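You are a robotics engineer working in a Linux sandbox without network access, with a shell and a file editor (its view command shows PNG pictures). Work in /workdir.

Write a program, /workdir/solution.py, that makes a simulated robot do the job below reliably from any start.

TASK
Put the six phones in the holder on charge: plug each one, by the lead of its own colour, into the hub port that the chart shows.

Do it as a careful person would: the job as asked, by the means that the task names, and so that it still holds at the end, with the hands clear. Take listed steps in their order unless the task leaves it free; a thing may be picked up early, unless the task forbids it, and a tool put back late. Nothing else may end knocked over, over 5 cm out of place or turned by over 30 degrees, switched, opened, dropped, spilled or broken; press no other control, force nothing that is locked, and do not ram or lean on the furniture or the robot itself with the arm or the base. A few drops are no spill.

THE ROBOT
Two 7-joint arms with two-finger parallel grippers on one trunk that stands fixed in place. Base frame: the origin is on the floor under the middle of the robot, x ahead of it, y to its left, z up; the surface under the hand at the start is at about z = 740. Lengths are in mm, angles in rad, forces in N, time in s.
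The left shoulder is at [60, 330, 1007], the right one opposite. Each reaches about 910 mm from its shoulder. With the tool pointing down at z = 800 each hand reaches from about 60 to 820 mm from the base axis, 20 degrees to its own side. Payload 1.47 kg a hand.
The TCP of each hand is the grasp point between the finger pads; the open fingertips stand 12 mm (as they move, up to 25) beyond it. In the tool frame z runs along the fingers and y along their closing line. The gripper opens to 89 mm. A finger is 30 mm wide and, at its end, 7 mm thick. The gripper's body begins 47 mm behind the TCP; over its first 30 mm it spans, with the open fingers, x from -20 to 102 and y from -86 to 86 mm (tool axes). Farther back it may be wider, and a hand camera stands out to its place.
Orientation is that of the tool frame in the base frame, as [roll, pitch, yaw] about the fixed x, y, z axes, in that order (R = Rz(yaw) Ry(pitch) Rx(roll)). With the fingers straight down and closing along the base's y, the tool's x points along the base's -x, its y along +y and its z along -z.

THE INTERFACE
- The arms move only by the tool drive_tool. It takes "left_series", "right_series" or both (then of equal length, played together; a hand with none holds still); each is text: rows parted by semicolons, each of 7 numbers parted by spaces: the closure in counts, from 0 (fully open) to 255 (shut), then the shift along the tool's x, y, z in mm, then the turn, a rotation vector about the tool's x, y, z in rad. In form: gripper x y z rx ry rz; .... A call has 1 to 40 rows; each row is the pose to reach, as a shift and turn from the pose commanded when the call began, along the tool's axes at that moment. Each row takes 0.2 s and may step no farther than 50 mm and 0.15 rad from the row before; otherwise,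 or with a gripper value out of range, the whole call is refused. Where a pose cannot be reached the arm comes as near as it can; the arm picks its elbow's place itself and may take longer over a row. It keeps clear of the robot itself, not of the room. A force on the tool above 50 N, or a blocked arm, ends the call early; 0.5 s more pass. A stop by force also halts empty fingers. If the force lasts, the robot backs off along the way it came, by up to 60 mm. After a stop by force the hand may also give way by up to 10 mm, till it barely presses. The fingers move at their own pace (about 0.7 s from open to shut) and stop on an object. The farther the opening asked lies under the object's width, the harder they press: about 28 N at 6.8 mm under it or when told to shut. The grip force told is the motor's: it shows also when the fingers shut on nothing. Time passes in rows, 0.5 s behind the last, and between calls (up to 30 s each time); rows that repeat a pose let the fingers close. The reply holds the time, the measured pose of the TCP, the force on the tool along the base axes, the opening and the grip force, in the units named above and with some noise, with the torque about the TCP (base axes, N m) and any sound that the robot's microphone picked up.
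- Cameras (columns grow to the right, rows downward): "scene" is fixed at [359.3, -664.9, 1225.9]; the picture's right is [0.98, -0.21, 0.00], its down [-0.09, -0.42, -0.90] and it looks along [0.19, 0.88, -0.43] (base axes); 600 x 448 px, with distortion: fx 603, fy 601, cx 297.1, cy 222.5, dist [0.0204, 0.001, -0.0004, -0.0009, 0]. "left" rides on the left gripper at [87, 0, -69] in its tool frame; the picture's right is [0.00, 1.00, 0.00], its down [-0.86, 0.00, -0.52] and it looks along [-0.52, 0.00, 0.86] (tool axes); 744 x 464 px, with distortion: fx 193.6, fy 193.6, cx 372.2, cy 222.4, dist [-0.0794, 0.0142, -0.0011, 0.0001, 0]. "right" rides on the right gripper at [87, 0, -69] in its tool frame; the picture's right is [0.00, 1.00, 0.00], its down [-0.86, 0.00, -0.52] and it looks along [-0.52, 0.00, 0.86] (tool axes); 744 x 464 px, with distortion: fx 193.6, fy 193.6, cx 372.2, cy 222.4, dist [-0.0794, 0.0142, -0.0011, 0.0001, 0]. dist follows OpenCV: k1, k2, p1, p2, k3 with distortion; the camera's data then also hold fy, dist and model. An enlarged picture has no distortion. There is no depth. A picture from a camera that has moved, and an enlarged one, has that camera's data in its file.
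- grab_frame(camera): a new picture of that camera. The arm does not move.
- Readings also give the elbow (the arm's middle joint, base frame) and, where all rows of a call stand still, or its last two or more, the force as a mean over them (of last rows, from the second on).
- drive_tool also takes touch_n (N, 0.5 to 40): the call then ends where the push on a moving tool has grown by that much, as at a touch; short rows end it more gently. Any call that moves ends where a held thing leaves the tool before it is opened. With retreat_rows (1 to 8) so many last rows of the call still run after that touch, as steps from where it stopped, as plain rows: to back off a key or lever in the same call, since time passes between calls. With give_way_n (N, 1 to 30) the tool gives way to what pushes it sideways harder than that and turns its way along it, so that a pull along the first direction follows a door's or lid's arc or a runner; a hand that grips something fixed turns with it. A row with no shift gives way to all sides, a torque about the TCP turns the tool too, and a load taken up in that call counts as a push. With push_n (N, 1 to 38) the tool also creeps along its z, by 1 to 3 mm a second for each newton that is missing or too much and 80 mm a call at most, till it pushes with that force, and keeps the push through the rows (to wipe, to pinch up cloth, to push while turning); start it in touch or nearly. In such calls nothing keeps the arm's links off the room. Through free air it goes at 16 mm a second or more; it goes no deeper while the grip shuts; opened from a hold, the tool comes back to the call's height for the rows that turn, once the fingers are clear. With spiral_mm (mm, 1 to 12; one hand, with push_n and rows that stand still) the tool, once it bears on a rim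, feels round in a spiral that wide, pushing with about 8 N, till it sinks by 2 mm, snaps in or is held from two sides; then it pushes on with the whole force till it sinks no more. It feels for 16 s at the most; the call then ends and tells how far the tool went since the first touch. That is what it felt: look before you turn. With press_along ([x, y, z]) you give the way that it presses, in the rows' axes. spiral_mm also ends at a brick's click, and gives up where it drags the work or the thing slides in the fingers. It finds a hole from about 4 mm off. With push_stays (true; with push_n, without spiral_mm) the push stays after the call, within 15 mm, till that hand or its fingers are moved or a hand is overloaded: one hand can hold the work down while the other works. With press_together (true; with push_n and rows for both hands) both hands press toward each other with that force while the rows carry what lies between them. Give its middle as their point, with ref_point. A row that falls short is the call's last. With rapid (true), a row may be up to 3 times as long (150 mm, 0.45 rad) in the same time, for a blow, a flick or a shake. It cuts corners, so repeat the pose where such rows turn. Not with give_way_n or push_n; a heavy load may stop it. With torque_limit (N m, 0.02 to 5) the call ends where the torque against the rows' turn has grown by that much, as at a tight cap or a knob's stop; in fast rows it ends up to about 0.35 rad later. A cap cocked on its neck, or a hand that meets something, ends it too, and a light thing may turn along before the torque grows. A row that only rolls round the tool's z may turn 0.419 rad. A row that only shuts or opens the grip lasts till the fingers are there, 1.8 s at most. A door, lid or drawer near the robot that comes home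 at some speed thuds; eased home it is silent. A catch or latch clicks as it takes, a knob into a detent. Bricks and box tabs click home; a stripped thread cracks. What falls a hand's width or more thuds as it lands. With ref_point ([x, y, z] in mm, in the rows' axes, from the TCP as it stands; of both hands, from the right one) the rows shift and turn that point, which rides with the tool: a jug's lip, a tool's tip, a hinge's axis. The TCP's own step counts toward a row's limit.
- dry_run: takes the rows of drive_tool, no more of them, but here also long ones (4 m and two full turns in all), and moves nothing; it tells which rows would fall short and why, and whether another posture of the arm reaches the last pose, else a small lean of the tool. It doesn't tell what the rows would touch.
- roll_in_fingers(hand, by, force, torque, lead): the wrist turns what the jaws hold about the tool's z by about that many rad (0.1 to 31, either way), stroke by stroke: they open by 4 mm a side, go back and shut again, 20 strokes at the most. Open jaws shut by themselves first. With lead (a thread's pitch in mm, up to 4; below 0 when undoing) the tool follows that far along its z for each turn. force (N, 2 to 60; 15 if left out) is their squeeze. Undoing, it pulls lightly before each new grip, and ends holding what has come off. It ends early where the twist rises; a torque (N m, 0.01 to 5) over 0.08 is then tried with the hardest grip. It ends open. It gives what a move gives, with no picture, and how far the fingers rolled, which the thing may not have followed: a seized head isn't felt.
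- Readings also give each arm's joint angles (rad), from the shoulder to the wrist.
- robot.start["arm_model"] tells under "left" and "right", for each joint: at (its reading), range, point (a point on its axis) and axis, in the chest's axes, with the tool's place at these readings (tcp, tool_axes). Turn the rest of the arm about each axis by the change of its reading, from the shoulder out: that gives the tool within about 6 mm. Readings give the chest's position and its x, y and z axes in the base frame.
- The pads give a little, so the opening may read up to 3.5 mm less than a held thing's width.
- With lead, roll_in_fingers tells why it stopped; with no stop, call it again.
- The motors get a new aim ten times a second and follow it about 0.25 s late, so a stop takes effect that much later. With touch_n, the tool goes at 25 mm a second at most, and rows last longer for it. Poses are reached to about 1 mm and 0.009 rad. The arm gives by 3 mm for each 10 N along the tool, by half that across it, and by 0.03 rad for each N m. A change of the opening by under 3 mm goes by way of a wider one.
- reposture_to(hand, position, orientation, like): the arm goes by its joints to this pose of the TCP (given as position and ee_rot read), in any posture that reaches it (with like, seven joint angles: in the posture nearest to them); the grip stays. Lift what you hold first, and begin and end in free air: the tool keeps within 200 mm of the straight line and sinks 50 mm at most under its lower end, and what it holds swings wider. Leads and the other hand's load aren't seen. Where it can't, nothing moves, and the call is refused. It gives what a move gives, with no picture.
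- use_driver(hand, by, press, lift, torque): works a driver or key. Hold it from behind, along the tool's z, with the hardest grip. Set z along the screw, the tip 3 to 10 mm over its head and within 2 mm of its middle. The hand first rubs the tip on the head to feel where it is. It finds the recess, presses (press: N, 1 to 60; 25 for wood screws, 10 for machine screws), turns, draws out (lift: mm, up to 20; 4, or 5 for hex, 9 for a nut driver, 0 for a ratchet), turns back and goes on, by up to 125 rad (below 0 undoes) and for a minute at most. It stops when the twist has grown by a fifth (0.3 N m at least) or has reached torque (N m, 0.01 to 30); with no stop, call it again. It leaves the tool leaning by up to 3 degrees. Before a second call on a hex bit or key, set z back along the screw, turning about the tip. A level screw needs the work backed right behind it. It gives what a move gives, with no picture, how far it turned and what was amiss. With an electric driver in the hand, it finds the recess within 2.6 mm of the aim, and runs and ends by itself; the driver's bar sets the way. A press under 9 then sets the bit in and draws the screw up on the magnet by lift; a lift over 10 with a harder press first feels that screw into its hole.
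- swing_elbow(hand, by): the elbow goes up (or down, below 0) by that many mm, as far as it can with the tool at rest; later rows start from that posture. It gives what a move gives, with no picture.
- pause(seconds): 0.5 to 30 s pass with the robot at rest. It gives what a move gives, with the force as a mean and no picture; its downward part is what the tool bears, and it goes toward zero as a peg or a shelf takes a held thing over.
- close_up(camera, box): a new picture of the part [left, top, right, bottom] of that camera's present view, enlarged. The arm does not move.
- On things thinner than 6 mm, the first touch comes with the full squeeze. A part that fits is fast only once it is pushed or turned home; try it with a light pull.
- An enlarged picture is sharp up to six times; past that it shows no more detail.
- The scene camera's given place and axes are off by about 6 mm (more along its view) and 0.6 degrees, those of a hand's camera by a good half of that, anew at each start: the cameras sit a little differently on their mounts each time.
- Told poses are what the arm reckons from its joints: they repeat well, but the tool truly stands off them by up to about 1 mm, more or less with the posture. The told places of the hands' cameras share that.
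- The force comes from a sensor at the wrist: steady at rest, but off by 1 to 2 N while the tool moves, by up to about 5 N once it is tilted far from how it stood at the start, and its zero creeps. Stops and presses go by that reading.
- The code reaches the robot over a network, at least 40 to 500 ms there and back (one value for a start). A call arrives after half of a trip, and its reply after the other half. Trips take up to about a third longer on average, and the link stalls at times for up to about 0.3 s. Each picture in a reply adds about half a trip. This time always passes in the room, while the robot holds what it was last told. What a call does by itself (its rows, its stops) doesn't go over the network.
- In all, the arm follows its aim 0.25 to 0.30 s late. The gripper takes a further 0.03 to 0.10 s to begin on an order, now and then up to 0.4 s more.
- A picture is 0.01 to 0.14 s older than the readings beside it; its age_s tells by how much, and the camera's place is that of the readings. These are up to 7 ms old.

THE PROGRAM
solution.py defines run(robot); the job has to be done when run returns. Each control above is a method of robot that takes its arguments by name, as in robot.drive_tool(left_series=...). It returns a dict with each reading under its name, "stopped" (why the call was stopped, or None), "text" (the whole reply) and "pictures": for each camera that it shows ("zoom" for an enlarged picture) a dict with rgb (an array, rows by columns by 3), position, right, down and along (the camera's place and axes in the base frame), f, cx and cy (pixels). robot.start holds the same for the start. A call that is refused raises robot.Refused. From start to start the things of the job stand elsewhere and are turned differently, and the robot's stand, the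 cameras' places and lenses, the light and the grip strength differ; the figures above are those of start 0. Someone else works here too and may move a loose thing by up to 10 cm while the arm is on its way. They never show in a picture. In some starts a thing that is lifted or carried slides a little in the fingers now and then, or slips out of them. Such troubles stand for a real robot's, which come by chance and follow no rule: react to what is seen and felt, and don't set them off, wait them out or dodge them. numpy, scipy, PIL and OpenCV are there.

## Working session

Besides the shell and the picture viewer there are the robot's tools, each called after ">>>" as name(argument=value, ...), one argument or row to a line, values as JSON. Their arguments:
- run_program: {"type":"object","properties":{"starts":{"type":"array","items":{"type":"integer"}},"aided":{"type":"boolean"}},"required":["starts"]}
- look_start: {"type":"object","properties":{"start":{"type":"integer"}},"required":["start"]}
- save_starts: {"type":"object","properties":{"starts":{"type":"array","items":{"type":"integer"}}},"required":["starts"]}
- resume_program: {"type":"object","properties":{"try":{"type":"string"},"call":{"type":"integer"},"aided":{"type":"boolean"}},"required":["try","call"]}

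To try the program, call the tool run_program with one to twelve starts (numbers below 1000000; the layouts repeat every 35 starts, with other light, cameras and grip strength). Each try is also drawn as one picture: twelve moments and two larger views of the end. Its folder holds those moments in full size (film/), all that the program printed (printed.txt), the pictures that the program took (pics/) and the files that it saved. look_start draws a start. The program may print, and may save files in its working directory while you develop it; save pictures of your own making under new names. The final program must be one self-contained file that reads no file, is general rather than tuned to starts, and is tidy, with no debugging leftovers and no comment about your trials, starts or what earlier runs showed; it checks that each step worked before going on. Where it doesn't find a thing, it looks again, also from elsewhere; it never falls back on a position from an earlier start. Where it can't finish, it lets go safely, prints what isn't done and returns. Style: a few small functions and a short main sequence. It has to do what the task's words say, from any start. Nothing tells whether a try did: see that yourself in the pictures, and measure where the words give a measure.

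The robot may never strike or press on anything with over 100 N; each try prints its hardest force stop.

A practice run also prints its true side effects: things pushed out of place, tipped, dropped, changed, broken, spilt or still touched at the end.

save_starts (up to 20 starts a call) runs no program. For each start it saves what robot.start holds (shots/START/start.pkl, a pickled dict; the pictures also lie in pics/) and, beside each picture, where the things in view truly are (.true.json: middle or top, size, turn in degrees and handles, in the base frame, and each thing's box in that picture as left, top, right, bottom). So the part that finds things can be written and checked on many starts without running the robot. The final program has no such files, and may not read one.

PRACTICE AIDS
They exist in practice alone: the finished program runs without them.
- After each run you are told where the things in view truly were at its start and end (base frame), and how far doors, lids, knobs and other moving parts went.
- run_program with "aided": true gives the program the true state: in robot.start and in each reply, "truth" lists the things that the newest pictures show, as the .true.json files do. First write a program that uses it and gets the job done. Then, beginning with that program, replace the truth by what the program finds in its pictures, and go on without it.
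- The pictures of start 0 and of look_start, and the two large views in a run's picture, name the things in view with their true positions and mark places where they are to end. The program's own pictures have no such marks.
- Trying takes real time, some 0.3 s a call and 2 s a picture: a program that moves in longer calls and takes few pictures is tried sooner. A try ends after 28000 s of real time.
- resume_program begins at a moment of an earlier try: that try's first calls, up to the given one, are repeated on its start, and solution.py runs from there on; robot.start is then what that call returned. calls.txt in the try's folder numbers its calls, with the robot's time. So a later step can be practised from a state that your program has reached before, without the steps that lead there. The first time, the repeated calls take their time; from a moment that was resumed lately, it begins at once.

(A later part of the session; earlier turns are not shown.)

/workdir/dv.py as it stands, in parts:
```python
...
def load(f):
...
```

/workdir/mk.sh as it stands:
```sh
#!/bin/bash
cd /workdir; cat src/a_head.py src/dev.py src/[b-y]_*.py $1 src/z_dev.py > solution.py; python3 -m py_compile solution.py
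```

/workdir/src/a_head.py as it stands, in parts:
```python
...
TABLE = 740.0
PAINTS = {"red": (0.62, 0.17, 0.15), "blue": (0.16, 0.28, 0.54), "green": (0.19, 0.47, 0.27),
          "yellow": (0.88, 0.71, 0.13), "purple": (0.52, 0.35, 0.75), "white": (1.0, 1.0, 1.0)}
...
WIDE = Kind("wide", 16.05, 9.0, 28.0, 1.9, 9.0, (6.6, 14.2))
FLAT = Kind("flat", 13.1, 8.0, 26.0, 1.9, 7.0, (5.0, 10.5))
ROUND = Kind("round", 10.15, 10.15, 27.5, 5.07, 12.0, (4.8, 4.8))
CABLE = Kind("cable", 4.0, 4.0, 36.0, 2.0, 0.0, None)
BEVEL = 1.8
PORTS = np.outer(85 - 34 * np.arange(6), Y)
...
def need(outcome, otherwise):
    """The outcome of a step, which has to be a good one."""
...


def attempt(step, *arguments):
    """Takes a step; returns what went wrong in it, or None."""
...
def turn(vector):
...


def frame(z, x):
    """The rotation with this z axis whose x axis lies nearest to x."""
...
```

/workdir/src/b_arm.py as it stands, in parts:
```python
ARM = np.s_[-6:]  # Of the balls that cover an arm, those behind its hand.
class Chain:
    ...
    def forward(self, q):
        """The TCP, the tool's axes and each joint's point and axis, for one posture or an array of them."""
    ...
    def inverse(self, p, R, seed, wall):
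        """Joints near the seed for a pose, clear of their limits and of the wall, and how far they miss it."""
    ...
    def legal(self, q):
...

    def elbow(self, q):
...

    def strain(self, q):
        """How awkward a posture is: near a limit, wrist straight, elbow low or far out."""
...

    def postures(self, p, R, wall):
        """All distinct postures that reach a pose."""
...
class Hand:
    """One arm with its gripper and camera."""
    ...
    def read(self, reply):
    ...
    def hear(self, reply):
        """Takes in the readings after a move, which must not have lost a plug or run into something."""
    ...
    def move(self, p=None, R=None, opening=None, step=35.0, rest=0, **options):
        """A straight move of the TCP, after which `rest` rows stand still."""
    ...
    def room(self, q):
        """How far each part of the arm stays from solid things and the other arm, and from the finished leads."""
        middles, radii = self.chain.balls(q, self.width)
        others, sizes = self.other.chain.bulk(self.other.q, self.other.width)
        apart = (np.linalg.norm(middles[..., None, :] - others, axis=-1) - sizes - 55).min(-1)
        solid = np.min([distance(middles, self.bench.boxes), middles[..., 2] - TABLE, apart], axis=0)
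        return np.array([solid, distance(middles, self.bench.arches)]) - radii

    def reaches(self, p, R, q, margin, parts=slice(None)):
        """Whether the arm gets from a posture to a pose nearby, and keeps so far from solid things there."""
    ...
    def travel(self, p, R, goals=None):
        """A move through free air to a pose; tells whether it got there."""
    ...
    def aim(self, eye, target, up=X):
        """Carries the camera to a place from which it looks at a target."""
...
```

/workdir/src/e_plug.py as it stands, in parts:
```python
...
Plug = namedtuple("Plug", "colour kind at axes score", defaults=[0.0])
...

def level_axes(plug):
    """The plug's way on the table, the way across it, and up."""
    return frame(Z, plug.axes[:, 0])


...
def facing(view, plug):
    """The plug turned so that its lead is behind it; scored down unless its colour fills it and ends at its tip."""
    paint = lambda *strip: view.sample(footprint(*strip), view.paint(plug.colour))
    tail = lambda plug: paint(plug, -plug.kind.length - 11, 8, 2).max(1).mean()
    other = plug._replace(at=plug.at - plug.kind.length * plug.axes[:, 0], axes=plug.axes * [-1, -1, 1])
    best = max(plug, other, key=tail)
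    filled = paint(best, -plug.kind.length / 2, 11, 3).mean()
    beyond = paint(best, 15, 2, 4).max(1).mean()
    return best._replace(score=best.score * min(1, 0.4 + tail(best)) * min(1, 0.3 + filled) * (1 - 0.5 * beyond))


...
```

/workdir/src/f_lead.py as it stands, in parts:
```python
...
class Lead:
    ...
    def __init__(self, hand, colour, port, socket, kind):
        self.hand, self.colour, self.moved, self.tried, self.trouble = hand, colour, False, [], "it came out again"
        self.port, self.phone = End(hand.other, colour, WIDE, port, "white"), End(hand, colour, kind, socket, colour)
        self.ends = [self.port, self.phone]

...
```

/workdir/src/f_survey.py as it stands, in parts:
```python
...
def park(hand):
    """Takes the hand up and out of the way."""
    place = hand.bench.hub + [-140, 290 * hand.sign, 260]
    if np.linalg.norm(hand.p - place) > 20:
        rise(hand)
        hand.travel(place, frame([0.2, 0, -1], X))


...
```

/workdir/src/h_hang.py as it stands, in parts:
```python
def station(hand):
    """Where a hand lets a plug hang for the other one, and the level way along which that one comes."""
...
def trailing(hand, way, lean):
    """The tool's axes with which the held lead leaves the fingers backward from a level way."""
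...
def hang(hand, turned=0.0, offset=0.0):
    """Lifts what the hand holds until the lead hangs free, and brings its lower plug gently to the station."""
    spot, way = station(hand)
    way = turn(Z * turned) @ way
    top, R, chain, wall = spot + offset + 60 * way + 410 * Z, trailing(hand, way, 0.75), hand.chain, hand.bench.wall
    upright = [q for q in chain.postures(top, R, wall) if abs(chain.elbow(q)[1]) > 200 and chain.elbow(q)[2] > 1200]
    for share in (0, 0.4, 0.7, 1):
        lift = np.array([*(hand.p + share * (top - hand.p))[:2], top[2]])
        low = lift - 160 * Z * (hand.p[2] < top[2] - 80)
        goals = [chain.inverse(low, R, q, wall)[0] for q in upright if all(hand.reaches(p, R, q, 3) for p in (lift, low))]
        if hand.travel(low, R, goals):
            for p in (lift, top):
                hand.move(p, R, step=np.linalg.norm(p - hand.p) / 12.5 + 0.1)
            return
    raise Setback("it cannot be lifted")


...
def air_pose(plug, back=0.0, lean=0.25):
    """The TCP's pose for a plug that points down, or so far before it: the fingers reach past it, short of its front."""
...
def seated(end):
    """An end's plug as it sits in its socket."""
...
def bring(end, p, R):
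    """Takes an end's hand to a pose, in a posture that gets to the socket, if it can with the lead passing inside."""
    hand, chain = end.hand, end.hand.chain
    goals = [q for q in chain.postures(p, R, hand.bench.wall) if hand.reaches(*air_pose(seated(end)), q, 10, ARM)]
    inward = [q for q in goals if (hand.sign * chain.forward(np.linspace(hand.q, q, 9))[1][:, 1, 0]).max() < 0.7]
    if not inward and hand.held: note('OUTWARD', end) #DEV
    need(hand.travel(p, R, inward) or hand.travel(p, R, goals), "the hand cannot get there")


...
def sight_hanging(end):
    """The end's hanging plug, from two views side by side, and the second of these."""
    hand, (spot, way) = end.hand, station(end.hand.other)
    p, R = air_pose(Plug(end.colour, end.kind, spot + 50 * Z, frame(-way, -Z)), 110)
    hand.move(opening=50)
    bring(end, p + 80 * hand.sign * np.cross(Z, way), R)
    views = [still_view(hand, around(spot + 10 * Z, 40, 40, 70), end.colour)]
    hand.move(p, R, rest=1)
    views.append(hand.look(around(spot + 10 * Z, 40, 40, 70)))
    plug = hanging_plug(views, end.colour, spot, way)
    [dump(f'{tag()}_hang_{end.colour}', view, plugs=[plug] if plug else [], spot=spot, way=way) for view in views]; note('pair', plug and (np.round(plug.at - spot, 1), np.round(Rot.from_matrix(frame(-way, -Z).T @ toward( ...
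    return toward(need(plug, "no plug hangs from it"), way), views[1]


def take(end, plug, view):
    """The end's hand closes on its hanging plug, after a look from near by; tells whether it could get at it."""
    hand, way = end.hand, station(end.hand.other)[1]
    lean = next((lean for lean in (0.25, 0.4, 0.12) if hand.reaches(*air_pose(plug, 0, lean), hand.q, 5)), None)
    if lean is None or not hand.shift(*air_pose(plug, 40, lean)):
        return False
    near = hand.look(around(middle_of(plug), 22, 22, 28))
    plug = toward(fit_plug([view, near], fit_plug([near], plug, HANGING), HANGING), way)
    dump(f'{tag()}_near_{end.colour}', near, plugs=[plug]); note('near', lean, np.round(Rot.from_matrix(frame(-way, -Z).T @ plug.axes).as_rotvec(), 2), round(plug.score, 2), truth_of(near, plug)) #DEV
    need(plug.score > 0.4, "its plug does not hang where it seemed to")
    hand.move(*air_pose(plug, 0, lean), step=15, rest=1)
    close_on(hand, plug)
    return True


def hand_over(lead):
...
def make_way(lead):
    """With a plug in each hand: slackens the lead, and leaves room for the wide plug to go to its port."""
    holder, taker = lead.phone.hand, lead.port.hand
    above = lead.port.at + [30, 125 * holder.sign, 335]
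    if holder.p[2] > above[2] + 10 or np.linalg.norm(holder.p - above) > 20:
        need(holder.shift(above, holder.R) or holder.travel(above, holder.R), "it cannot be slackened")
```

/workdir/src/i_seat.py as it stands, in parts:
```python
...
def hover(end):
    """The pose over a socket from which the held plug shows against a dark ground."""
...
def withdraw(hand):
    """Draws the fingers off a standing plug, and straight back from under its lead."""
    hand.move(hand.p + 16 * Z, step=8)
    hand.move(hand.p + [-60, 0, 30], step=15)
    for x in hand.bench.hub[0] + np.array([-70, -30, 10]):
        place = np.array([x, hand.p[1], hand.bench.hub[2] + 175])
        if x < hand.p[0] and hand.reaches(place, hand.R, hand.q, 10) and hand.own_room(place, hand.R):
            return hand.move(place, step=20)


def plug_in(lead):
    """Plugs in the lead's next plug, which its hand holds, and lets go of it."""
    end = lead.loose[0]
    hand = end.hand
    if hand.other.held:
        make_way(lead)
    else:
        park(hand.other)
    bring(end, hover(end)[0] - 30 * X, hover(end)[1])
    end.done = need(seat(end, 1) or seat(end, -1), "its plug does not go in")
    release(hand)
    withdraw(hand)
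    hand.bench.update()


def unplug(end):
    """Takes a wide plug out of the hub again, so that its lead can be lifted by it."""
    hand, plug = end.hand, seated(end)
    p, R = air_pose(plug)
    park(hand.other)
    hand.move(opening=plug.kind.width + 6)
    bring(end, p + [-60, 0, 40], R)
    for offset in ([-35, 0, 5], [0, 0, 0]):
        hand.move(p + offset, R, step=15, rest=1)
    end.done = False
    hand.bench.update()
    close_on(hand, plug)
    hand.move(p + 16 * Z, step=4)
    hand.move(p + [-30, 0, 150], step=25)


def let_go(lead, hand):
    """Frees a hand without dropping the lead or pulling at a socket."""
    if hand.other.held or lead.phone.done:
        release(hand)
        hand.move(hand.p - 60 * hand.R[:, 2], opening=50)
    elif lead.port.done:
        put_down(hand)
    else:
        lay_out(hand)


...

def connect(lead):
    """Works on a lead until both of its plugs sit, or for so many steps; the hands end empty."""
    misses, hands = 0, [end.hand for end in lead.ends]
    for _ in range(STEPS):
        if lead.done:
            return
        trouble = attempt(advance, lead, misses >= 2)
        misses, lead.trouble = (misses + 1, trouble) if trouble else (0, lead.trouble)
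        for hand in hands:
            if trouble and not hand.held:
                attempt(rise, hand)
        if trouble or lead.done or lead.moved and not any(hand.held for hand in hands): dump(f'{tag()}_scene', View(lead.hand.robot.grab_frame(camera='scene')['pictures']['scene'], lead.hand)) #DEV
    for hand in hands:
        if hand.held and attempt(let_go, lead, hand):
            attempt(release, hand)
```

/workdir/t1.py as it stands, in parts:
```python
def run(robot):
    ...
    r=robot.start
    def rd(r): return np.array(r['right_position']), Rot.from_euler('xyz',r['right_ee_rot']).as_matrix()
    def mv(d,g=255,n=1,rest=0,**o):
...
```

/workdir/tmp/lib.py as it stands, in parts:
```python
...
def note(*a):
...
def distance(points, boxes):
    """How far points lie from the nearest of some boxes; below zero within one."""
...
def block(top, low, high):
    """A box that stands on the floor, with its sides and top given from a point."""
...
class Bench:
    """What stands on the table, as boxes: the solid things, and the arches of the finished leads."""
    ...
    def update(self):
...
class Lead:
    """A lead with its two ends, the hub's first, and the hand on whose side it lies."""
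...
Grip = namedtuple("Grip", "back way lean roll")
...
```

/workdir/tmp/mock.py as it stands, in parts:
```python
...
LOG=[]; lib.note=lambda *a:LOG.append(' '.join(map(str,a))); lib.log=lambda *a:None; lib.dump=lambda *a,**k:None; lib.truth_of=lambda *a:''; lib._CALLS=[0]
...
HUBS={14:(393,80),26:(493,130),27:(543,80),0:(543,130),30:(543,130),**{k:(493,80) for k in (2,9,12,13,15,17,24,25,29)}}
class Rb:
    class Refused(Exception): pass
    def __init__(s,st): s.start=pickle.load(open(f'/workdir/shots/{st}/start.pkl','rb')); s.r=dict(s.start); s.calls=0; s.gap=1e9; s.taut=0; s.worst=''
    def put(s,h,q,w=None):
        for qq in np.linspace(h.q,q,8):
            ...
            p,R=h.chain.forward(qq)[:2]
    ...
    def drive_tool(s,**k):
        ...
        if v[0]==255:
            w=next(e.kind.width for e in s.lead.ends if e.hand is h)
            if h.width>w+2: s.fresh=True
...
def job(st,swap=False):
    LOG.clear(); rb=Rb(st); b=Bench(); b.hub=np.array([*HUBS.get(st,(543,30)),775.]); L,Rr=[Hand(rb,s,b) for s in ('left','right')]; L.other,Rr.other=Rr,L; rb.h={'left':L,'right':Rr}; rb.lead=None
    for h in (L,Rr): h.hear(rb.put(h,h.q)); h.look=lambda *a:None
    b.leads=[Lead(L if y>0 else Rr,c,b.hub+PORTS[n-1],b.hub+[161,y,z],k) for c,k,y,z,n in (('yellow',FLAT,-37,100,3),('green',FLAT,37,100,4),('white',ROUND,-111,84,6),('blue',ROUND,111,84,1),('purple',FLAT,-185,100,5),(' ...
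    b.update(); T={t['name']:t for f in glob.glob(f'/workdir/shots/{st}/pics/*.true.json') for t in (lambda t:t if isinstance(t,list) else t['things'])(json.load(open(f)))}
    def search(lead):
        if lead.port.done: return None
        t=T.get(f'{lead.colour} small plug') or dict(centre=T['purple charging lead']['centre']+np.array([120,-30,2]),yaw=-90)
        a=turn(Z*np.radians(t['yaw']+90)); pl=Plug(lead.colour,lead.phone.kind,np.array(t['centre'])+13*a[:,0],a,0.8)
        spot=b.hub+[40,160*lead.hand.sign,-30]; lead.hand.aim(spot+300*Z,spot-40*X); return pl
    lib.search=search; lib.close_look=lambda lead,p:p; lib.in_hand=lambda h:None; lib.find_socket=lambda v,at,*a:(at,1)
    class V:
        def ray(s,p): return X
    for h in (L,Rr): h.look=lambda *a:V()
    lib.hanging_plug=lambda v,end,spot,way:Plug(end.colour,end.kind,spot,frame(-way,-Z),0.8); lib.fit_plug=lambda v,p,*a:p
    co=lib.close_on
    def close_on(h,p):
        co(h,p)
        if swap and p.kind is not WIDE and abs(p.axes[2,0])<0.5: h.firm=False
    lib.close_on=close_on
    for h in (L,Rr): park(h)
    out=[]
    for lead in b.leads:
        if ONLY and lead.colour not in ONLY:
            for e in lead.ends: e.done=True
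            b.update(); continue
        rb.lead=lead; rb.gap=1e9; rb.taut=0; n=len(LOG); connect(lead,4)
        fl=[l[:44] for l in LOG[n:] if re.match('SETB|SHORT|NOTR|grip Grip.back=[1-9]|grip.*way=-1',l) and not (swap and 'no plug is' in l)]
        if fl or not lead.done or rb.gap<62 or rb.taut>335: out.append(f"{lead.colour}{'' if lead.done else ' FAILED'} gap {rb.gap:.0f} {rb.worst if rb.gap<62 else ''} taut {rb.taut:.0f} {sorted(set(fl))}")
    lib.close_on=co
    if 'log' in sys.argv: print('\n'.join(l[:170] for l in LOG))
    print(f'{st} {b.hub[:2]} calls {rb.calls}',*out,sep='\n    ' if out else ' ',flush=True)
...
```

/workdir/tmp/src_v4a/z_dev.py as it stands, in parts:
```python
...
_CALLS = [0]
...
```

```bash
cd /workdir; python3 - <<'E'
def sub(f,a,b):
    s=open(f).read(); assert s.count(a)==1,(f,a,s.count(a)); open(f,'w').write(s.replace(a,b))
f='src/e_plug.py'
sub(f,'''    other = plug._replace(at=plug.at - plug.kind.length * plug.axes[:, 0], axes=plug.axes * [-1, -1, 1])
    best = max(plug, other, key=tail)''','''    best = max(plug, flipped(plug), key=tail)''')
sub(f,'def level_axes(plug):','''def flipped(plug):
    return plug._replace(at=plug.at - plug.kind.length * plug.axes[:, 0], axes=plug.axes * [-1, -1, 1])


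def level_axes(plug):''')
f='src/b_arm.py'
sub(f,'''        solid = np.min([distance(middles, self.bench.boxes), middles[..., 2] - TABLE, apart], axis=0)''','''        boxes = np.array([*self.bench.boxes, block(self.chain.points[1], [-60, -60], [60, 60, 0])])
        solid = np.min([distance(middles, boxes), middles[..., 2] - TABLE, apart], axis=0)''')
f='src/i_seat.py'
sub(f,' and hand.own_room(place, hand.R)','')
sub(f,'''    end.done = False
    hand.bench.update()
    close_on(hand, plug)
''','''    close_on(hand, plug)
    end.done = False
    hand.bench.update()
''')
sub(f,'hand.move(hand.p - 60 * hand.R[:, 2], opening=50)','hand.move(hand.p - 60 * hand.R[:, 2])')
sub(f,'''    for hand in hands:
        if hand.held and attempt''','''    lead.failures += not lead.done
    for hand in hands:
        if hand.held and attempt''')
sub(f,'''        if lead.done:
            return
        trouble''','''        if lead.done:
            break
        trouble''')
sub('src/h_hang.py','holder.p[2] > above[2] + 10 or np','np')
sub('src/f_lead.py','''        self.hand, self.colour, self.moved, self.tried, self.trouble = hand, colour, False, [], "it came out again"
''','''        self.hand, self.colour, self.moved, self.tried, self.failures, self.trouble = hand, colour, False, [], 0, None
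''')
sub('src/a_head.py','BEVEL = 1.8','STEPS, ROUNDS = 14, 2  # A lead gets so many steps in a row, and so many such rounds.\nBEVEL = 1.8')
E
cat > src/y_main.py <<'E'
def connect_all(hands):
    """Connects lead after lead, those that failed last, and looks at the plugs when one popped out and at the end."""
    bench = hands[0].bench
    for _ in range(ROUNDS * len(PAINTS)):
        waiting = [lead for lead in bench.leads if not lead.done and lead.failures < ROUNDS]
        if not waiting:
            return
        bench.sounds = ""
        connect(min(waiting, key=lambda lead: lead.failures))
        if "pop" in bench.sounds or all(lead.done or lead.failures == ROUNDS for lead in waiting):
            note('===== all inspect 0', hands[0].reply['t'], 'call', _CALLS[0]) #DEV
            for hand in hands:
                attempt(inspect, hand)


def report(leads, trouble):
    for colour in sorted(set(PAINTS) - {lead.colour for lead in leads}):
        print(f"Not done: the {colour} lead; {trouble}.")
    for lead in leads:
        for end in lead.loose:
            print(f"Not done: {end}; {lead.trouble or 'it came out again'}.")
            note("Not done:", end, lead.trouble) #DEV


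def run(robot):
    bench = Bench()
    left, right = hands = [Hand(robot, side, bench) for side in ("left", "right")]
    left.other, right.other = right, left
    trouble = attempt(survey, hands) and attempt(survey, hands)
    connect_all(hands)
    for hand in hands:
        if bench.hub is not None:
            attempt(park, hand)
    report(bench.leads, trouble)
E
python3 - <<'E'
f='/workdir/tmp/mock.py'; s=open(f).read()
i=s.index('    def search(lead):'); j=s.index("    for h in (L,Rr): park(h)")
s=s[:i]+'''    laid={}
    def search(lead):
        if lead.port.done: return []
        if lead.colour in laid:
            sg=laid[lead.colour]; a=turn(Z*(-sg*np.pi/2+np.random.uniform(-.3,.3))); pl=Plug(lead.colour,lead.phone.kind,b.hub+[-95,-70*sg,-31],a,0.8)
            spot=b.hub+[-70,20*lead.hand.sign,-30]; lead.hand.aim(spot+300*Z,spot-40*X); return [pl]
        out=[]
        for nm,kind,dy in (('small',lead.phone.kind,-30),('wide',WIDE,0)):
            t=T.get(f'{lead.colour} {nm} plug') or dict(centre=T['purple charging lead']['centre']+np.array([90,dy+15,2]),yaw=-90)
            a=turn(Z*np.radians(t['yaw']+90)); out.append(Plug(lead.colour,kind,np.array(t['centre'])+13*a[:,0],a,0.8))
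        spot=b.hub+[40,160*lead.hand.sign,-30]; lead.hand.aim(spot+300*Z,spot-40*X); return out[MODE=='lay':]
    lib.search=search; lib.close_look=lambda lead,p:p; lib.find_socket=lambda v,at,*a:(at,1); lib.feel_held=lambda *a:None; lib.still_view=lambda *a:None
    def sight_held(h):
        if MODE=='far' and h.held.kind is not WIDE and h.held.colour not in laid: h.firm=False
        need(h.firm,'turned')
    lib.sight_held=sight_held
    for h in (L,Rr): h.look=lambda *a:None
    lib.hanging_plug=lambda v,c,spot,way:Plug(c,WIDE,spot,frame(-way,-Z),0.8); lib.fit_plug=lambda v,p,*a:p
    def lay(h): laid[h.held.colour]=h.sign; LAY(h)
    lib.lay_out=lay
    def co(h,p): rb.kind=p.kind; CO(h,p)
    lib.close_on=co
'''+s[j:]
s=s.replace("class Rb:","LAY,CO=lay_out,close_on; MODE=next((a for a in sys.argv if a in ('lay','far')),'')\nclass Rb:")
s=s.replace("w=next(e.kind.width for e in s.lead.ends if e.hand is h)","w=s.kind.width")
s=s.replace("connect(lead,4)","connect(lead)").replace("    lib.close_on=co\n    if 'log'","    if 'log'")
s=s.replace("re.match('SETB|SHORT|NOTR|grip Grip.back=[1-9]|grip.*way=-1',l) and not (swap and 'no plug is' in l)","re.match('SETB|SHORT|OUTW|NOTRAVEL.* [1-9]$|grip .*way=-1'+'|grip wide'*(MODE!='lay'),l) and not (MODE=='far' and re.search('turned|out of sight',l))")
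s=s.replace("        if fl or not","        if fl or not").replace("    if 'log' in sys.argv:","    for h in (L,Rr):\n        lib.sits=lambda *a:True\n        if attempt(inspect,h): out.append('inspect failed')\n    if 'log' in sys.argv:")
open(f,'w').write(s)
E
export PYTHONPATH=$PYTHONPATH:/workdir:/workdir/tmp; python3 -c "import dv"; (python3 tmp/mock.py 0 14 26 > tmp/m1.txt 2>&1 &  sleep 2; python3 tmp/mock.py 1 9 27 > tmp/m2.txt 2>&1; wait); cut -c1-250 tmp/m1.txt tmp/m2.txt
```

```text
0 [543. 130.] calls 313
    red gap 51 ['hand_over', 'l', 17, 11, False, [422.0, -26.0, 1077.0], [395.0, -109.0, 1076.0]] taut 282 ['grip wide Grip(way=1, lean=0.21, roll=0)']
14 [393.  80.] calls 315
    white gap 66  taut 335 []
    red gap 78  taut 282 ['SHORT left 0']
26 [493. 130.] calls 352
    white FAILED gap 119  taut 0 ['NOTRAVEL left [346.97  87.09 903.47] [ 0.24 ', 'SETBACK the hand cannot get there']
    blue gap 74  taut 283 ["OUTWARD the blue lead's plug for the phone"]
1 [543.  30.] calls 293
    purple FAILED gap 299  taut 0 ['SETBACK it lies out of sight or out of reach']
9 [493.  80.] calls 303
    white gap 66  taut 335 []
    blue gap 78  taut 287 ["OUTWARD the blue lead's plug for the phone"]
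27 [543.  80.] calls 313
    purple gap 54 ['hand_over', 'r', 17, 10, False, [402.0, 230.0, 1079.0], [395.0, 319.0, 1076.0]] taut 284 ['grip wide Grip(way=1, lean=0.21, roll=0)']
```

```bash
cd /workdir; export PYTHONPATH=$PYTHONPATH:/workdir:/workdir/tmp; sed -i 's/np.array(\[90,dy+15,2\])/np.array([120,dy,2])/' tmp/mock.py; cat > tmp/d1.py <<'E'
import sys; sys.argv=['x']
from mock import *
import warnings; warnings.simplefilter('ignore')
rb=Rb(26); b=Bench(); b.hub=np.array([493,130,775.]); L,Rr=[Hand(rb,s,b) for s in ('left','right')]; L.other,Rr.other=Rr,L; rb.h={'left':L,'right':Rr}; rb.lead=None
for h in (L,Rr): h.hear(rb.put(h,h.q))
b.leads=[Lead(L if y>0 else Rr,c,b.hub+PORTS[n-1],b.hub+[161,y,z],k) for c,k,y,z,n in (('yellow',FLAT,-37,100,3),('green',FLAT,37,100,4),('white',ROUND,-111,84,6),('blue',ROUND,111,84,1),('purple',FLAT,-185,100,5),('red',FLAT,185,100,2))]
b.update(); park(L); park(Rr)
Rr.held=Plug('white',ROUND,np.array([-13,0,18.]),frame(-Z,-X)); hang(Rr)
end=b.leads[2].port; spot,way=station(Rr); p,R=air_pose(Plug('w',WIDE,spot+50*Z,frame(-way,-Z)),110)
for d in (0,80):
  for q in L.chain.postures(p+d*np.cross(Z,way),R,b.wall):
    q2,miss=L.chain.inverse(*air_pose(seated(end)),q,b.wall)
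    print(d,q,L.room(q)[0].min().round(),L.room(q)[0].argmin(),'seat',round(miss,1),L.chain.legal(q2),L.room(q2)[0,ARM].round())
print(L.chain.range.T)
for lead in b.leads[1::2]:
    L.held=Plug('white',ROUND,np.array([-13,0,18.]),frame(-Z,-X)); park(Rr); Rr.held=None
    spot,way=station(L); R=trailing(L,way,.75); top=spot+60*way+410*Z
    print('hang',*[(q.round(2),L.chain.elbow(q).round()) for q in L.chain.postures(top,R,b.wall)],sep='\n  ')
    p,R=hover(lead.phone); print('seat',lead.colour,*[(q.round(2),round(L.chain.strain(q),1),L.reaches(*air_pose(seated(lead.phone)),q,10,ARM)) for q in L.chain.postures(p-30*X,R,b.wall)],sep='\n  ')
E
python3 tmp/d1.py | sed 's/array//g'
```

```text
0 [ 1.34 -0.11 -0.02  2.79 -1.92  1.13  2.7 ] 88.0 21 seat 0.1 True [160. 129. 140. 128. 155. 190.]
0 [ 1.52  0.52 -0.02  2.66  1.24 -1.32  0.04] 104.0 21 seat 0.0 True [  8.  -3. 108. 153. 122.  74.]
0 [-0.3  -1.4   1.86  2.48  2.76 -0.13 -1.03] 104.0 20 seat 0.1 True [ -7.  54.  56.  99. 142. 183.]
0 [-0.32 -1.19  2.04  2.8   1.2  -0.33  0.6 ] 73.0 22 seat 0.1 True [ 64.  -4.  86. 144. 167. 167.]
0 [ 0.44 -0.16  0.87  2.78 -1.89  1.02  2.74] 91.0 21 seat 0.0 True [160. 127. 138. 132. 159. 192.]
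0 [ 2.18 -0.17 -0.86  2.8  -1.95  1.24  2.66] 86.0 21 seat 0.1 True [159. 132. 141. 125. 152. 178.]
0 [ 2.41  0.75 -0.81  2.71  1.35 -0.83  0.23] 93.0 20 seat 0.0 True [ 36. -10.  91. 158. 179. 159.]
0 [ 2.84  1.38 -1.49  2.48 -2.75 -0.13 -1.99] 123.0 23 seat 0.0 True [ 66. 146. 127. 158. 163. 186.]
0 [-0.51  1.91  1.23  2.93  2.86  2.21  1.42] 9.0 25 seat 0.3 True [124.  37.  82.  93.  44.  17.]
80 [ 1.5   0.48 -0.15  2.93  1.04 -1.39  0.27] 14.0 20 seat 0.0 True [ 10.  -4. 107. 154. 136.  75.]
80 [-0.18 -1.49  1.92  2.75  2.76  0.06 -0.91] 79.0 19 seat 0.0 True [ -7.  54.  56.  99. 142. 183.]
80 [ 2.92  1.29 -1.53  2.75 -2.76  0.07 -2.04] 79.0 19 seat 0.0 True [ 68. 147. 128. 159. 163. 186.]
[[-3.05 -2.02 -3.05  0.75 -3.05 -1.66 -3.05]
 [ 3.05  2.06  3.05  3.08  3.05  3.11  3.05]]
hang
  (([ 0.21, -0.46,  0.03,  1.93, -0.41,  1.18, -2.39]), ([ -23.,  346., 1292.]))
  (([-1.87, -1.39,  0.55,  1.84,  1.24,  1.84,  2.79]), ([ 169.,   71., 1104.]))
  (([-0.62, -0.6 ,  0.56,  1.95,  0.08,  1.11, -2.76]), ([ -29.,  232., 1274.]))
  (([ 0.69, -0.49, -0.3 ,  1.91, -0.63,  1.28, -2.24]), ([  -2.,  402., 1289.]))
  (([ 1.32,  1.36, -2.56,  1.85,  1.2 ,  1.8 ,  2.8 ]), ([ 158.,   69., 1111.]))
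  (([ 1.3 ,  0.46, -1.75,  1.16, -2.76, -1.39,  0.2 ]), ([ 143.,  226., 1273.]))
  (([-2.29, -0.12,  2.49,  1.15,  2.83, -1.37,  0.65]), ([ 135.,  294., 1293.]))
seat
  green
  (([-0.23,  0.18,  0.68,  2.48, -2.66,  1.16,  2.81]), np.float64(1.7), np.True_)
  (([ 1.81,  0.77, -1.38,  2.39, -2.57,  0.72, -2.76]), np.float64(1.3), np.True_)
  (([ 0.78,  0.66, -0.29,  2.38,  0.55, -1.37,  0.09]), np.float64(1.0), np.True_)
  (([ 0.27,  0.14,  0.18,  2.48, -2.64,  1.12,  2.88]), np.float64(2.7), np.True_)
  (([ 1.26,  0.85, -0.81,  2.43,  0.57, -1.19,  0.45]), np.float64(0.1), np.True_)
hang
  (([ 0.21, -0.46,  0.03,  1.93, -0.41,  1.18, -2.39]), ([ -23.,  346., 1292.]))
  (([-1.87, -1.39,  0.55,  1.84,  1.24,  1.84,  2.79]), ([ 169.,   71., 1104.]))
  (([-0.62, -0.6 ,  0.56,  1.95,  0.08,  1.11, -2.76]), ([ -29.,  232., 1274.]))
  (([ 0.69, -0.49, -0.3 ,  1.91, -0.63,  1.28, -2.24]), ([  -2.,  402., 1289.]))
  (([ 1.32,  1.36, -2.56,  1.85,  1.2 ,  1.8 ,  2.8 ]), ([ 158.,   69., 1111.]))
  (([ 1.3 ,  0.46, -1.75,  1.16, -2.76, -1.39,  0.2 ]), ([ 143.,  226., 1273.]))
  (([-2.29, -0.12,  2.49,  1.15,  2.83, -1.37,  0.65]), ([ 135.,  294., 1293.]))
seat
  blue
  (([-0.79,  0.24,  1.03,  2.57, -2.9 ,  1.18,  2.84]), np.float64(5.4), np.True_)
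  (([ 1.63,  0.6 , -1.32,  2.52, -2.77,  0.95, -2.76]), np.float64(2.2), np.True_)
  (([ 0.95,  0.83, -0.72,  2.48,  0.37, -1.4 ,  0.48]), np.float64(1.4), np.True_)
hang
  (([ 0.21, -0.46,  0.03,  1.93, -0.41,  1.18, -2.39]), ([ -23.,  346., 1292.]))
  (([-1.87, -1.39,  0.55,  1.84,  1.24,  1.84,  2.79]), ([ 169.,   71., 1104.]))
  (([-0.62, -0.6 ,  0.56,  1.95,  0.08,  1.11, -2.76]), ([ -29.,  232., 1274.]))
  (([ 0.69, -0.49, -0.3 ,  1.91, -0.63,  1.28, -2.24]), ([  -2.,  402., 1289.]))
  (([ 1.32,  1.36, -2.56,  1.85,  1.2 ,  1.8 ,  2.8 ]), ([ 158.,   69., 1111.]))
  (([ 1.3 ,  0.46, -1.75,  1.16, -2.76, -1.39,  0.2 ]), ([ 143.,  226., 1273.]))
  (([-2.29, -0.12,  2.49,  1.15,  2.83, -1.37,  0.65]), ([ 135.,  294., 1293.]))
seat
  red
  (([ 0.6 ,  0.7 , -0.6 ,  2.51,  0.11, -1.5 ,  0.37]), np.float64(3.2), np.True_)
  (([-0.43,  0.67,  0.52,  2.5 , -0.  , -1.53, -0.31]), np.float64(3.8), np.True_)
  (([ 1.13,  1.31, -1.26,  2.54,  0.18, -1.4 ,  1.17]), np.float64(1.7), np.True_)
```

```bash
cd /workdir; export PYTHONPATH=$PYTHONPATH:/workdir:/workdir/tmp; python3 - <<'E'
def sub(f,a,b):
    s=open(f).read(); assert s.count(a)==1,(f,a,s.count(a)); open(f,'w').write(s.replace(a,b))
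f='src/h_hang.py'
sub(f,'''    need(hand.travel(p, R, inward) or hand.travel(p, R, goals), "the hand cannot get there")''','''    return hand.travel(p, R, inward) or hand.travel(p, R, goals)''')
sub(f,"if not inward and hand.held: note('OUTWARD', end) #DEV","if not inward and hand.held: note('OUTWARD', end, hand.q, *[(q, chain.forward(np.linspace(hand.q, q, 9))[1][:, 1, 0]) for q in goals]) #DEV")
sub(f,'''    bring(end, p + 80 * hand.sign * np.cross(Z, way), R)''','''    need(any(bring(end, p + side * hand.sign * np.cross(Z, way), R) for side in (80, -80)), "the other hand cannot get to it")''')
sub(f,'"""Takes an end\'s hand to a pose, in a posture that gets to the socket, if it can with the lead passing inside."""','"""Travels in a posture that gets to an end\'s socket, best so that the lead swings by on the inner side."""')
f='src/i_seat.py'
sub(f,"    bring(end, hover(end)[0] - 30 * X, hover(end)[1])",'    need(bring(end, hover(end)[0] - 30 * X, hover(end)[1]), "its socket is out of reach")')
sub(f,"    bring(end, p + [-60, 0, 40], R)",'    need(bring(end, p + [-60, 0, 40], R), "its port is out of reach")')
E
sed -i 's/l\[:170\] for l in LOG/l[:500] for l in LOG/' tmp/mock.py; python3 tmp/mock.py 9 blue log | grep OUTW | head -1 | sed 's/array//g'; cat > tmp/d2.py <<'E'
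import sys; sys.argv=['x',*sys.argv[1:]]
from mock import *
import mock, warnings; warnings.simplefilter('ignore')
put=Rb.put
def p2(s,h,q,w=None):
    t0=s.taut; r=put(s,h,q,w); p=h.chain.forward(q)[0]
    LOG.append(f'   {h.side[0]} p={np.round(p-h.bench.hub)} q={q.round(2)} taut={s.taut:.0f} gap={s.gap:.0f}'); return r
Rb.put=p2
job(int(sys.argv[1]))
E
python3 tmp/d2.py 14 white log | sed -n '/plug_in/,$p' | cut -c1-130 | awk 'NR<8 || (NR>18 && NR<30)'; python3 tmp/d2.py 14 red log | grep -B3 -A2 SHORT | cut -c1-130
```

```text
OUTWARD the blue lead's plug for the phone [-2.41 -0.01  2.75  1.67  2.66 -0.99  0.87] (([ 0.09,  0.05,  0.26,  2.43, -2.63,  0.76,  2.82]), ([-0.29,  0.08,  0.49,  0.79,  0.93,  0.93,  0.73,  0.36, -0.  ])) (([ 0.5 ,  0.45, -0.04,  2.48,  0.5 , -1.16, -0.09]), ([-0.29,  0.01,  0.3 ,  0.56,  0.75,  0.83,  0.72,  0.42,  0.  ])) (([ 1.9 ,  1.7 , -1.5 ,  2.36,  2.77,  0.53, -1.09]), ([-0.29, -0.15, -0.02,  0.21,  0.56,  0.89,  0.93,  0.53, -0.  ])) (([-0.21,  0.61
===== white plug_in 0 0.0 call 0
   r p=[  30. -210.  335.] q=[-0.02 -0.67  0.59  2.34 -0.12  0.92 -2.3 ] taut=335 gap=102
   l p=[-40. -85. 117.] q=[ 1.38  0.12 -0.05  2.56 -1.66  1.24  2.67] taut=335 gap=98
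   l p=[-10. -85. 117.] q=[ 1.32  0.14 -0.07  2.53 -1.74  1.19  2.67] taut=335 gap=98
   l p=[-10. -85.  55.] q=[ 0.71  0.41  0.54  2.49 -1.88  1.42  2.79] taut=335 gap=98
socket [0. 0. 0.] 1 
   l p=[-10. -85.  37.] q=[ 0.4   0.61  0.85  2.49 -2.    1.64  2.76] taut=335 gap=98
   l p=[-84.  42. 205.] q=[ 0.47 -0.46  0.83  2.62 -0.8   1.27  1.57] taut=335 gap=66
   l p=[-106.  174.  232.] q=[ 0.23 -0.85  0.51  2.63 -0.25  1.4   0.65] taut=335 gap=66
   l p=[-140.  290.  260.] q=[-0.27 -1.23  0.    2.71  0.06  1.47 -0.27] taut=335 gap=66
   r p=[  71. -166.  279.] q=[ 0.27 -0.49  0.3   2.59  0.33  0.26 -1.63] taut=335 gap=66
   r p=[ 103. -133.  225.] q=[ 0.68 -0.09  0.14  2.61  0.77 -0.49 -0.95] taut=335 gap=66
   r p=[ 113. -111.  177.] q=[ 1.06  0.53 -0.03  2.3   1.12 -1.2  -0.28] taut=335 gap=66
   r p=[ 143. -111.  177.] q=[ 1.02  0.56 -0.05  2.24  1.08 -1.16 -0.3 ] taut=335 gap=66
   r p=[ 143. -111.  141.] q=[ 1.01  0.66 -0.05  2.22  1.04 -1.2  -0.21] taut=335 gap=66
socket [0. 0. 0.] 1 
   r p=[ 143. -111.  124.] q=[ 1.01  0.71 -0.05  2.21  1.02 -1.21 -0.17] taut=335 gap=66
   r p=[ 143. -111.  117.] q=[ 1.01  0.73 -0.05  2.21  1.02 -1.22 -0.16] taut=335 gap=66

   l p=[140. 185. 128.] q=[ 1.17  0.83 -0.91  2.78  0.23 -1.36  0.67] taut=282 gap=78
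   l p=[140. 185. 144.] q=[ 1.11  0.68 -0.86  2.8   0.22 -1.34  0.53] taut=282 gap=78
SHORT left 0
   l p=[ 80. 185. 174.] q=[ 1.    0.33 -0.63  3.    0.34 -1.41  0.22] taut=282 gap=78
   l p=[ 38. 128. 202.] q=[ 1.65 -0.04 -0.69  2.93  1.14 -1.15 -0.46] taut=282 gap=78
--
   r p=[ -77. -183.  242.] q=[ 0.68 -0.64  0.24  2.54 -0.3   1.07  0.98] taut=282 gap=78
   r p=[-15. -69. 221.] q=[ 1.03 -0.25  0.01  2.41 -0.95  0.81  1.67] taut=282 gap=78
14 [393.  80.] calls 70
    red gap 78  taut 282 ['SHORT left 0']
```

```bash
cd /workdir; export PYTHONPATH=$PYTHONPATH:/workdir:/workdir/tmp; python3 - <<'E'
def sub(f,a,b):
    s=open(f).read(); assert s.count(a)==1,(f,a,s.count(a)); open(f,'w').write(s.replace(a,b))
f='src/i_seat.py'
sub(f,'''    for x in hand.bench.hub[0] + np.array([-70, -30, 10]):
        place = np.array([x, hand.p[1], hand.bench.hub[2] + 175])
        if x < hand.p[0] and hand.reaches(place, hand.R, hand.q, 10):
            return hand.move(place, step=20)
''','''    place = np.array([hand.bench.hub[0] - 50, hand.p[1], hand.bench.hub[2] + 180])
    for R in (turn(Y * dip) @ hand.R for dip in (0, 0.4, 0.8, 1.1)):
        if place[0] < hand.p[0] and hand.reaches(place, R, hand.q, 10):
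            note('withdraw', hand.side, R[2, 2].round(2)) #DEV
            return hand.move(place, R, step=20)
    if place[0] < hand.p[0]: note('SHORT withdraw') #DEV
''')
sub('src/h_hang.py','''    upright = [q for q in chain.postures(top, R, wall) if abs(chain.elbow(q)[1]) > 200 and chain.elbow(q)[2] > 1200]''','''    upright = [q for q in chain.postures(top, R, wall) if q[5] > 0 and abs(chain.elbow(q)[1]) > 200 and chain.elbow(q)[2] > 1200]''')
sub('src/f_survey.py','290 * hand.sign, 260','310 * hand.sign, 260')
E
sed -i 's/rb.taut>335/rb.taut>340/; s/rb.gap<62/rb.gap<58/g' tmp/mock.py
python3 -c "import dv"; (python3 tmp/mock.py 0 14 26 > tmp/m1.txt 2>&1 &  sleep 2; python3 tmp/mock.py 1 9 27 > tmp/m2.txt 2>&1; wait); cut -c1-250 tmp/m1.txt tmp/m2.txt;  (python3 tmp/mock.py 0 14 26 1 9 lay > tmp/m1.txt 2>&1 &  sleep 2; python3 tmp/mock.py 0 14 26 1 9 far > tmp/m2.txt 2>&1; wait); echo LAY; cut -c1-250 tmp/m1.txt; echo FAR;  cut -c1-250 tmp/m2.txt
```

```text
0 [543. 130.] calls 315
    red gap 68  taut 282 ['grip wide Grip(way=1, lean=0.21, roll=0)']
14 [393.  80.] calls 325
    red gap 78  taut 282 ['SHORT left 0']
26 [493. 130.] calls 313
1 [543.  30.] calls 319
9 [493.  80.] calls 298
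27 [543.  80.] calls 312
    purple gap 73  taut 284 ['grip wide Grip(way=1, lean=0.21, roll=0)']
LAY
0 [543. 130.] calls 397
14 [393.  80.] calls 430
    green gap 68  taut 283 ['SHORT left 0']
    blue gap 67  taut 284 ['SHORT left 0']
    red gap 70  taut 283 ['SHORT left 0']
26 [493. 130.] calls 419
1 [543.  30.] calls 396
    purple FAILED gap 318  taut 0 ['SETBACK it lies out of sight or out of reach']
9 [493.  80.] calls 396
FAR
0 [543. 130.] calls 632
    red gap 68  taut 282 ['grip wide Grip(way=1, lean=0.21, roll=0)']
14 [393.  80.] calls 627
    yellow gap 64  taut 334 ['SHORT left 0']
    green gap 37 ['let_go', 'r', 22, 24, False, [20.0, -76.0, 1047.0], [6.0, 56.0, 1110.0]] taut 307 ['SHORT left 0']
    white gap 54 ['let_go', 'l', 19, 11, False, [197.0, -79.0, 1067.0], [245.0, -179.0, 1076.0]] taut 335 ['SHORT left 0']
    blue FAILED gap 78  taut 284 ['SETBACK its port is out of reach', 'SHORT left 0']
    purple gap 58  taut 334 ['SHORT left 0']
    red FAILED gap 78  taut 282 ['SETBACK its port is out of reach', 'SHORT left 0']
26 [493. 130.] calls 723
1 [543.  30.] calls 733
9 [493.  80.] calls 694
```

```bash
cd /workdir; export PYTHONPATH=$PYTHONPATH:/workdir:/workdir/tmp; python3 - <<'E'
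def sub(f,a,b):
    s=open(f).read(); assert s.count(a)==1,(f,a,s.count(a)); open(f,'w').write(s.replace(a,b))
sub('src/i_seat.py','p + [-60, 0, 40]','p + [-35, 0, 50]')
import pickle
keys={st:round(float(sum(pickle.load(open(f'shots/{st}/start.pkl','rb'))['right_position']))) for st in range(35)}
modes={3:('wide',2),1:('cable',2),9:('far',2),7:('down',3),26:('',4),0:('',4),14:('',4),12:('wide',2)}
print(len(set(keys.values())), [keys[s] for s in modes])
open('tmp/inject.py','w').write('''
_MODES = %r
_M = ['', set()]
_search, _sight_held, _survey, _unplug = search, sight_held, survey, unplug
def survey(hands):
    key = round(float(sum(hands[0].robot.start['right_position'])))
    near = min(_MODES, key=lambda k: abs(k - key))
    _M[0], n = _MODES[near] if abs(near - key) < 2 else ('', 6)
    note('MODE', _M[0], n)
    _survey(hands)
    for lead in hands[0].bench.leads[n:]: lead.failures = ROUNDS
def search(lead):
    found = _search(lead)
    if not lead.moved and _M[0] == 'wide': return [p for p in found if p.kind in (WIDE, CABLE)]
    if not lead.moved and _M[0] == 'cable': return [p for p in found if p.kind is CABLE]
    if _M[0] == 'far' and lead.port.done: return []
    return found
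def sight_held(hand):
    if _M[0] in ('far', 'down') and hand.held.kind is not WIDE and hand.held.colour not in _M[1]:
        _M[1].add(hand.held.colour); hand.firm = False
    _sight_held(hand)
''' % {keys[s]:m for s,m in modes.items()})
E
./mk.sh tmp/inject.py; python3 -m pyflakes solution.py 2>/dev/null | head
```

```text
31 [1282, 1284, 1348, 1343, 1522, 1542, 1431, 1420]
```

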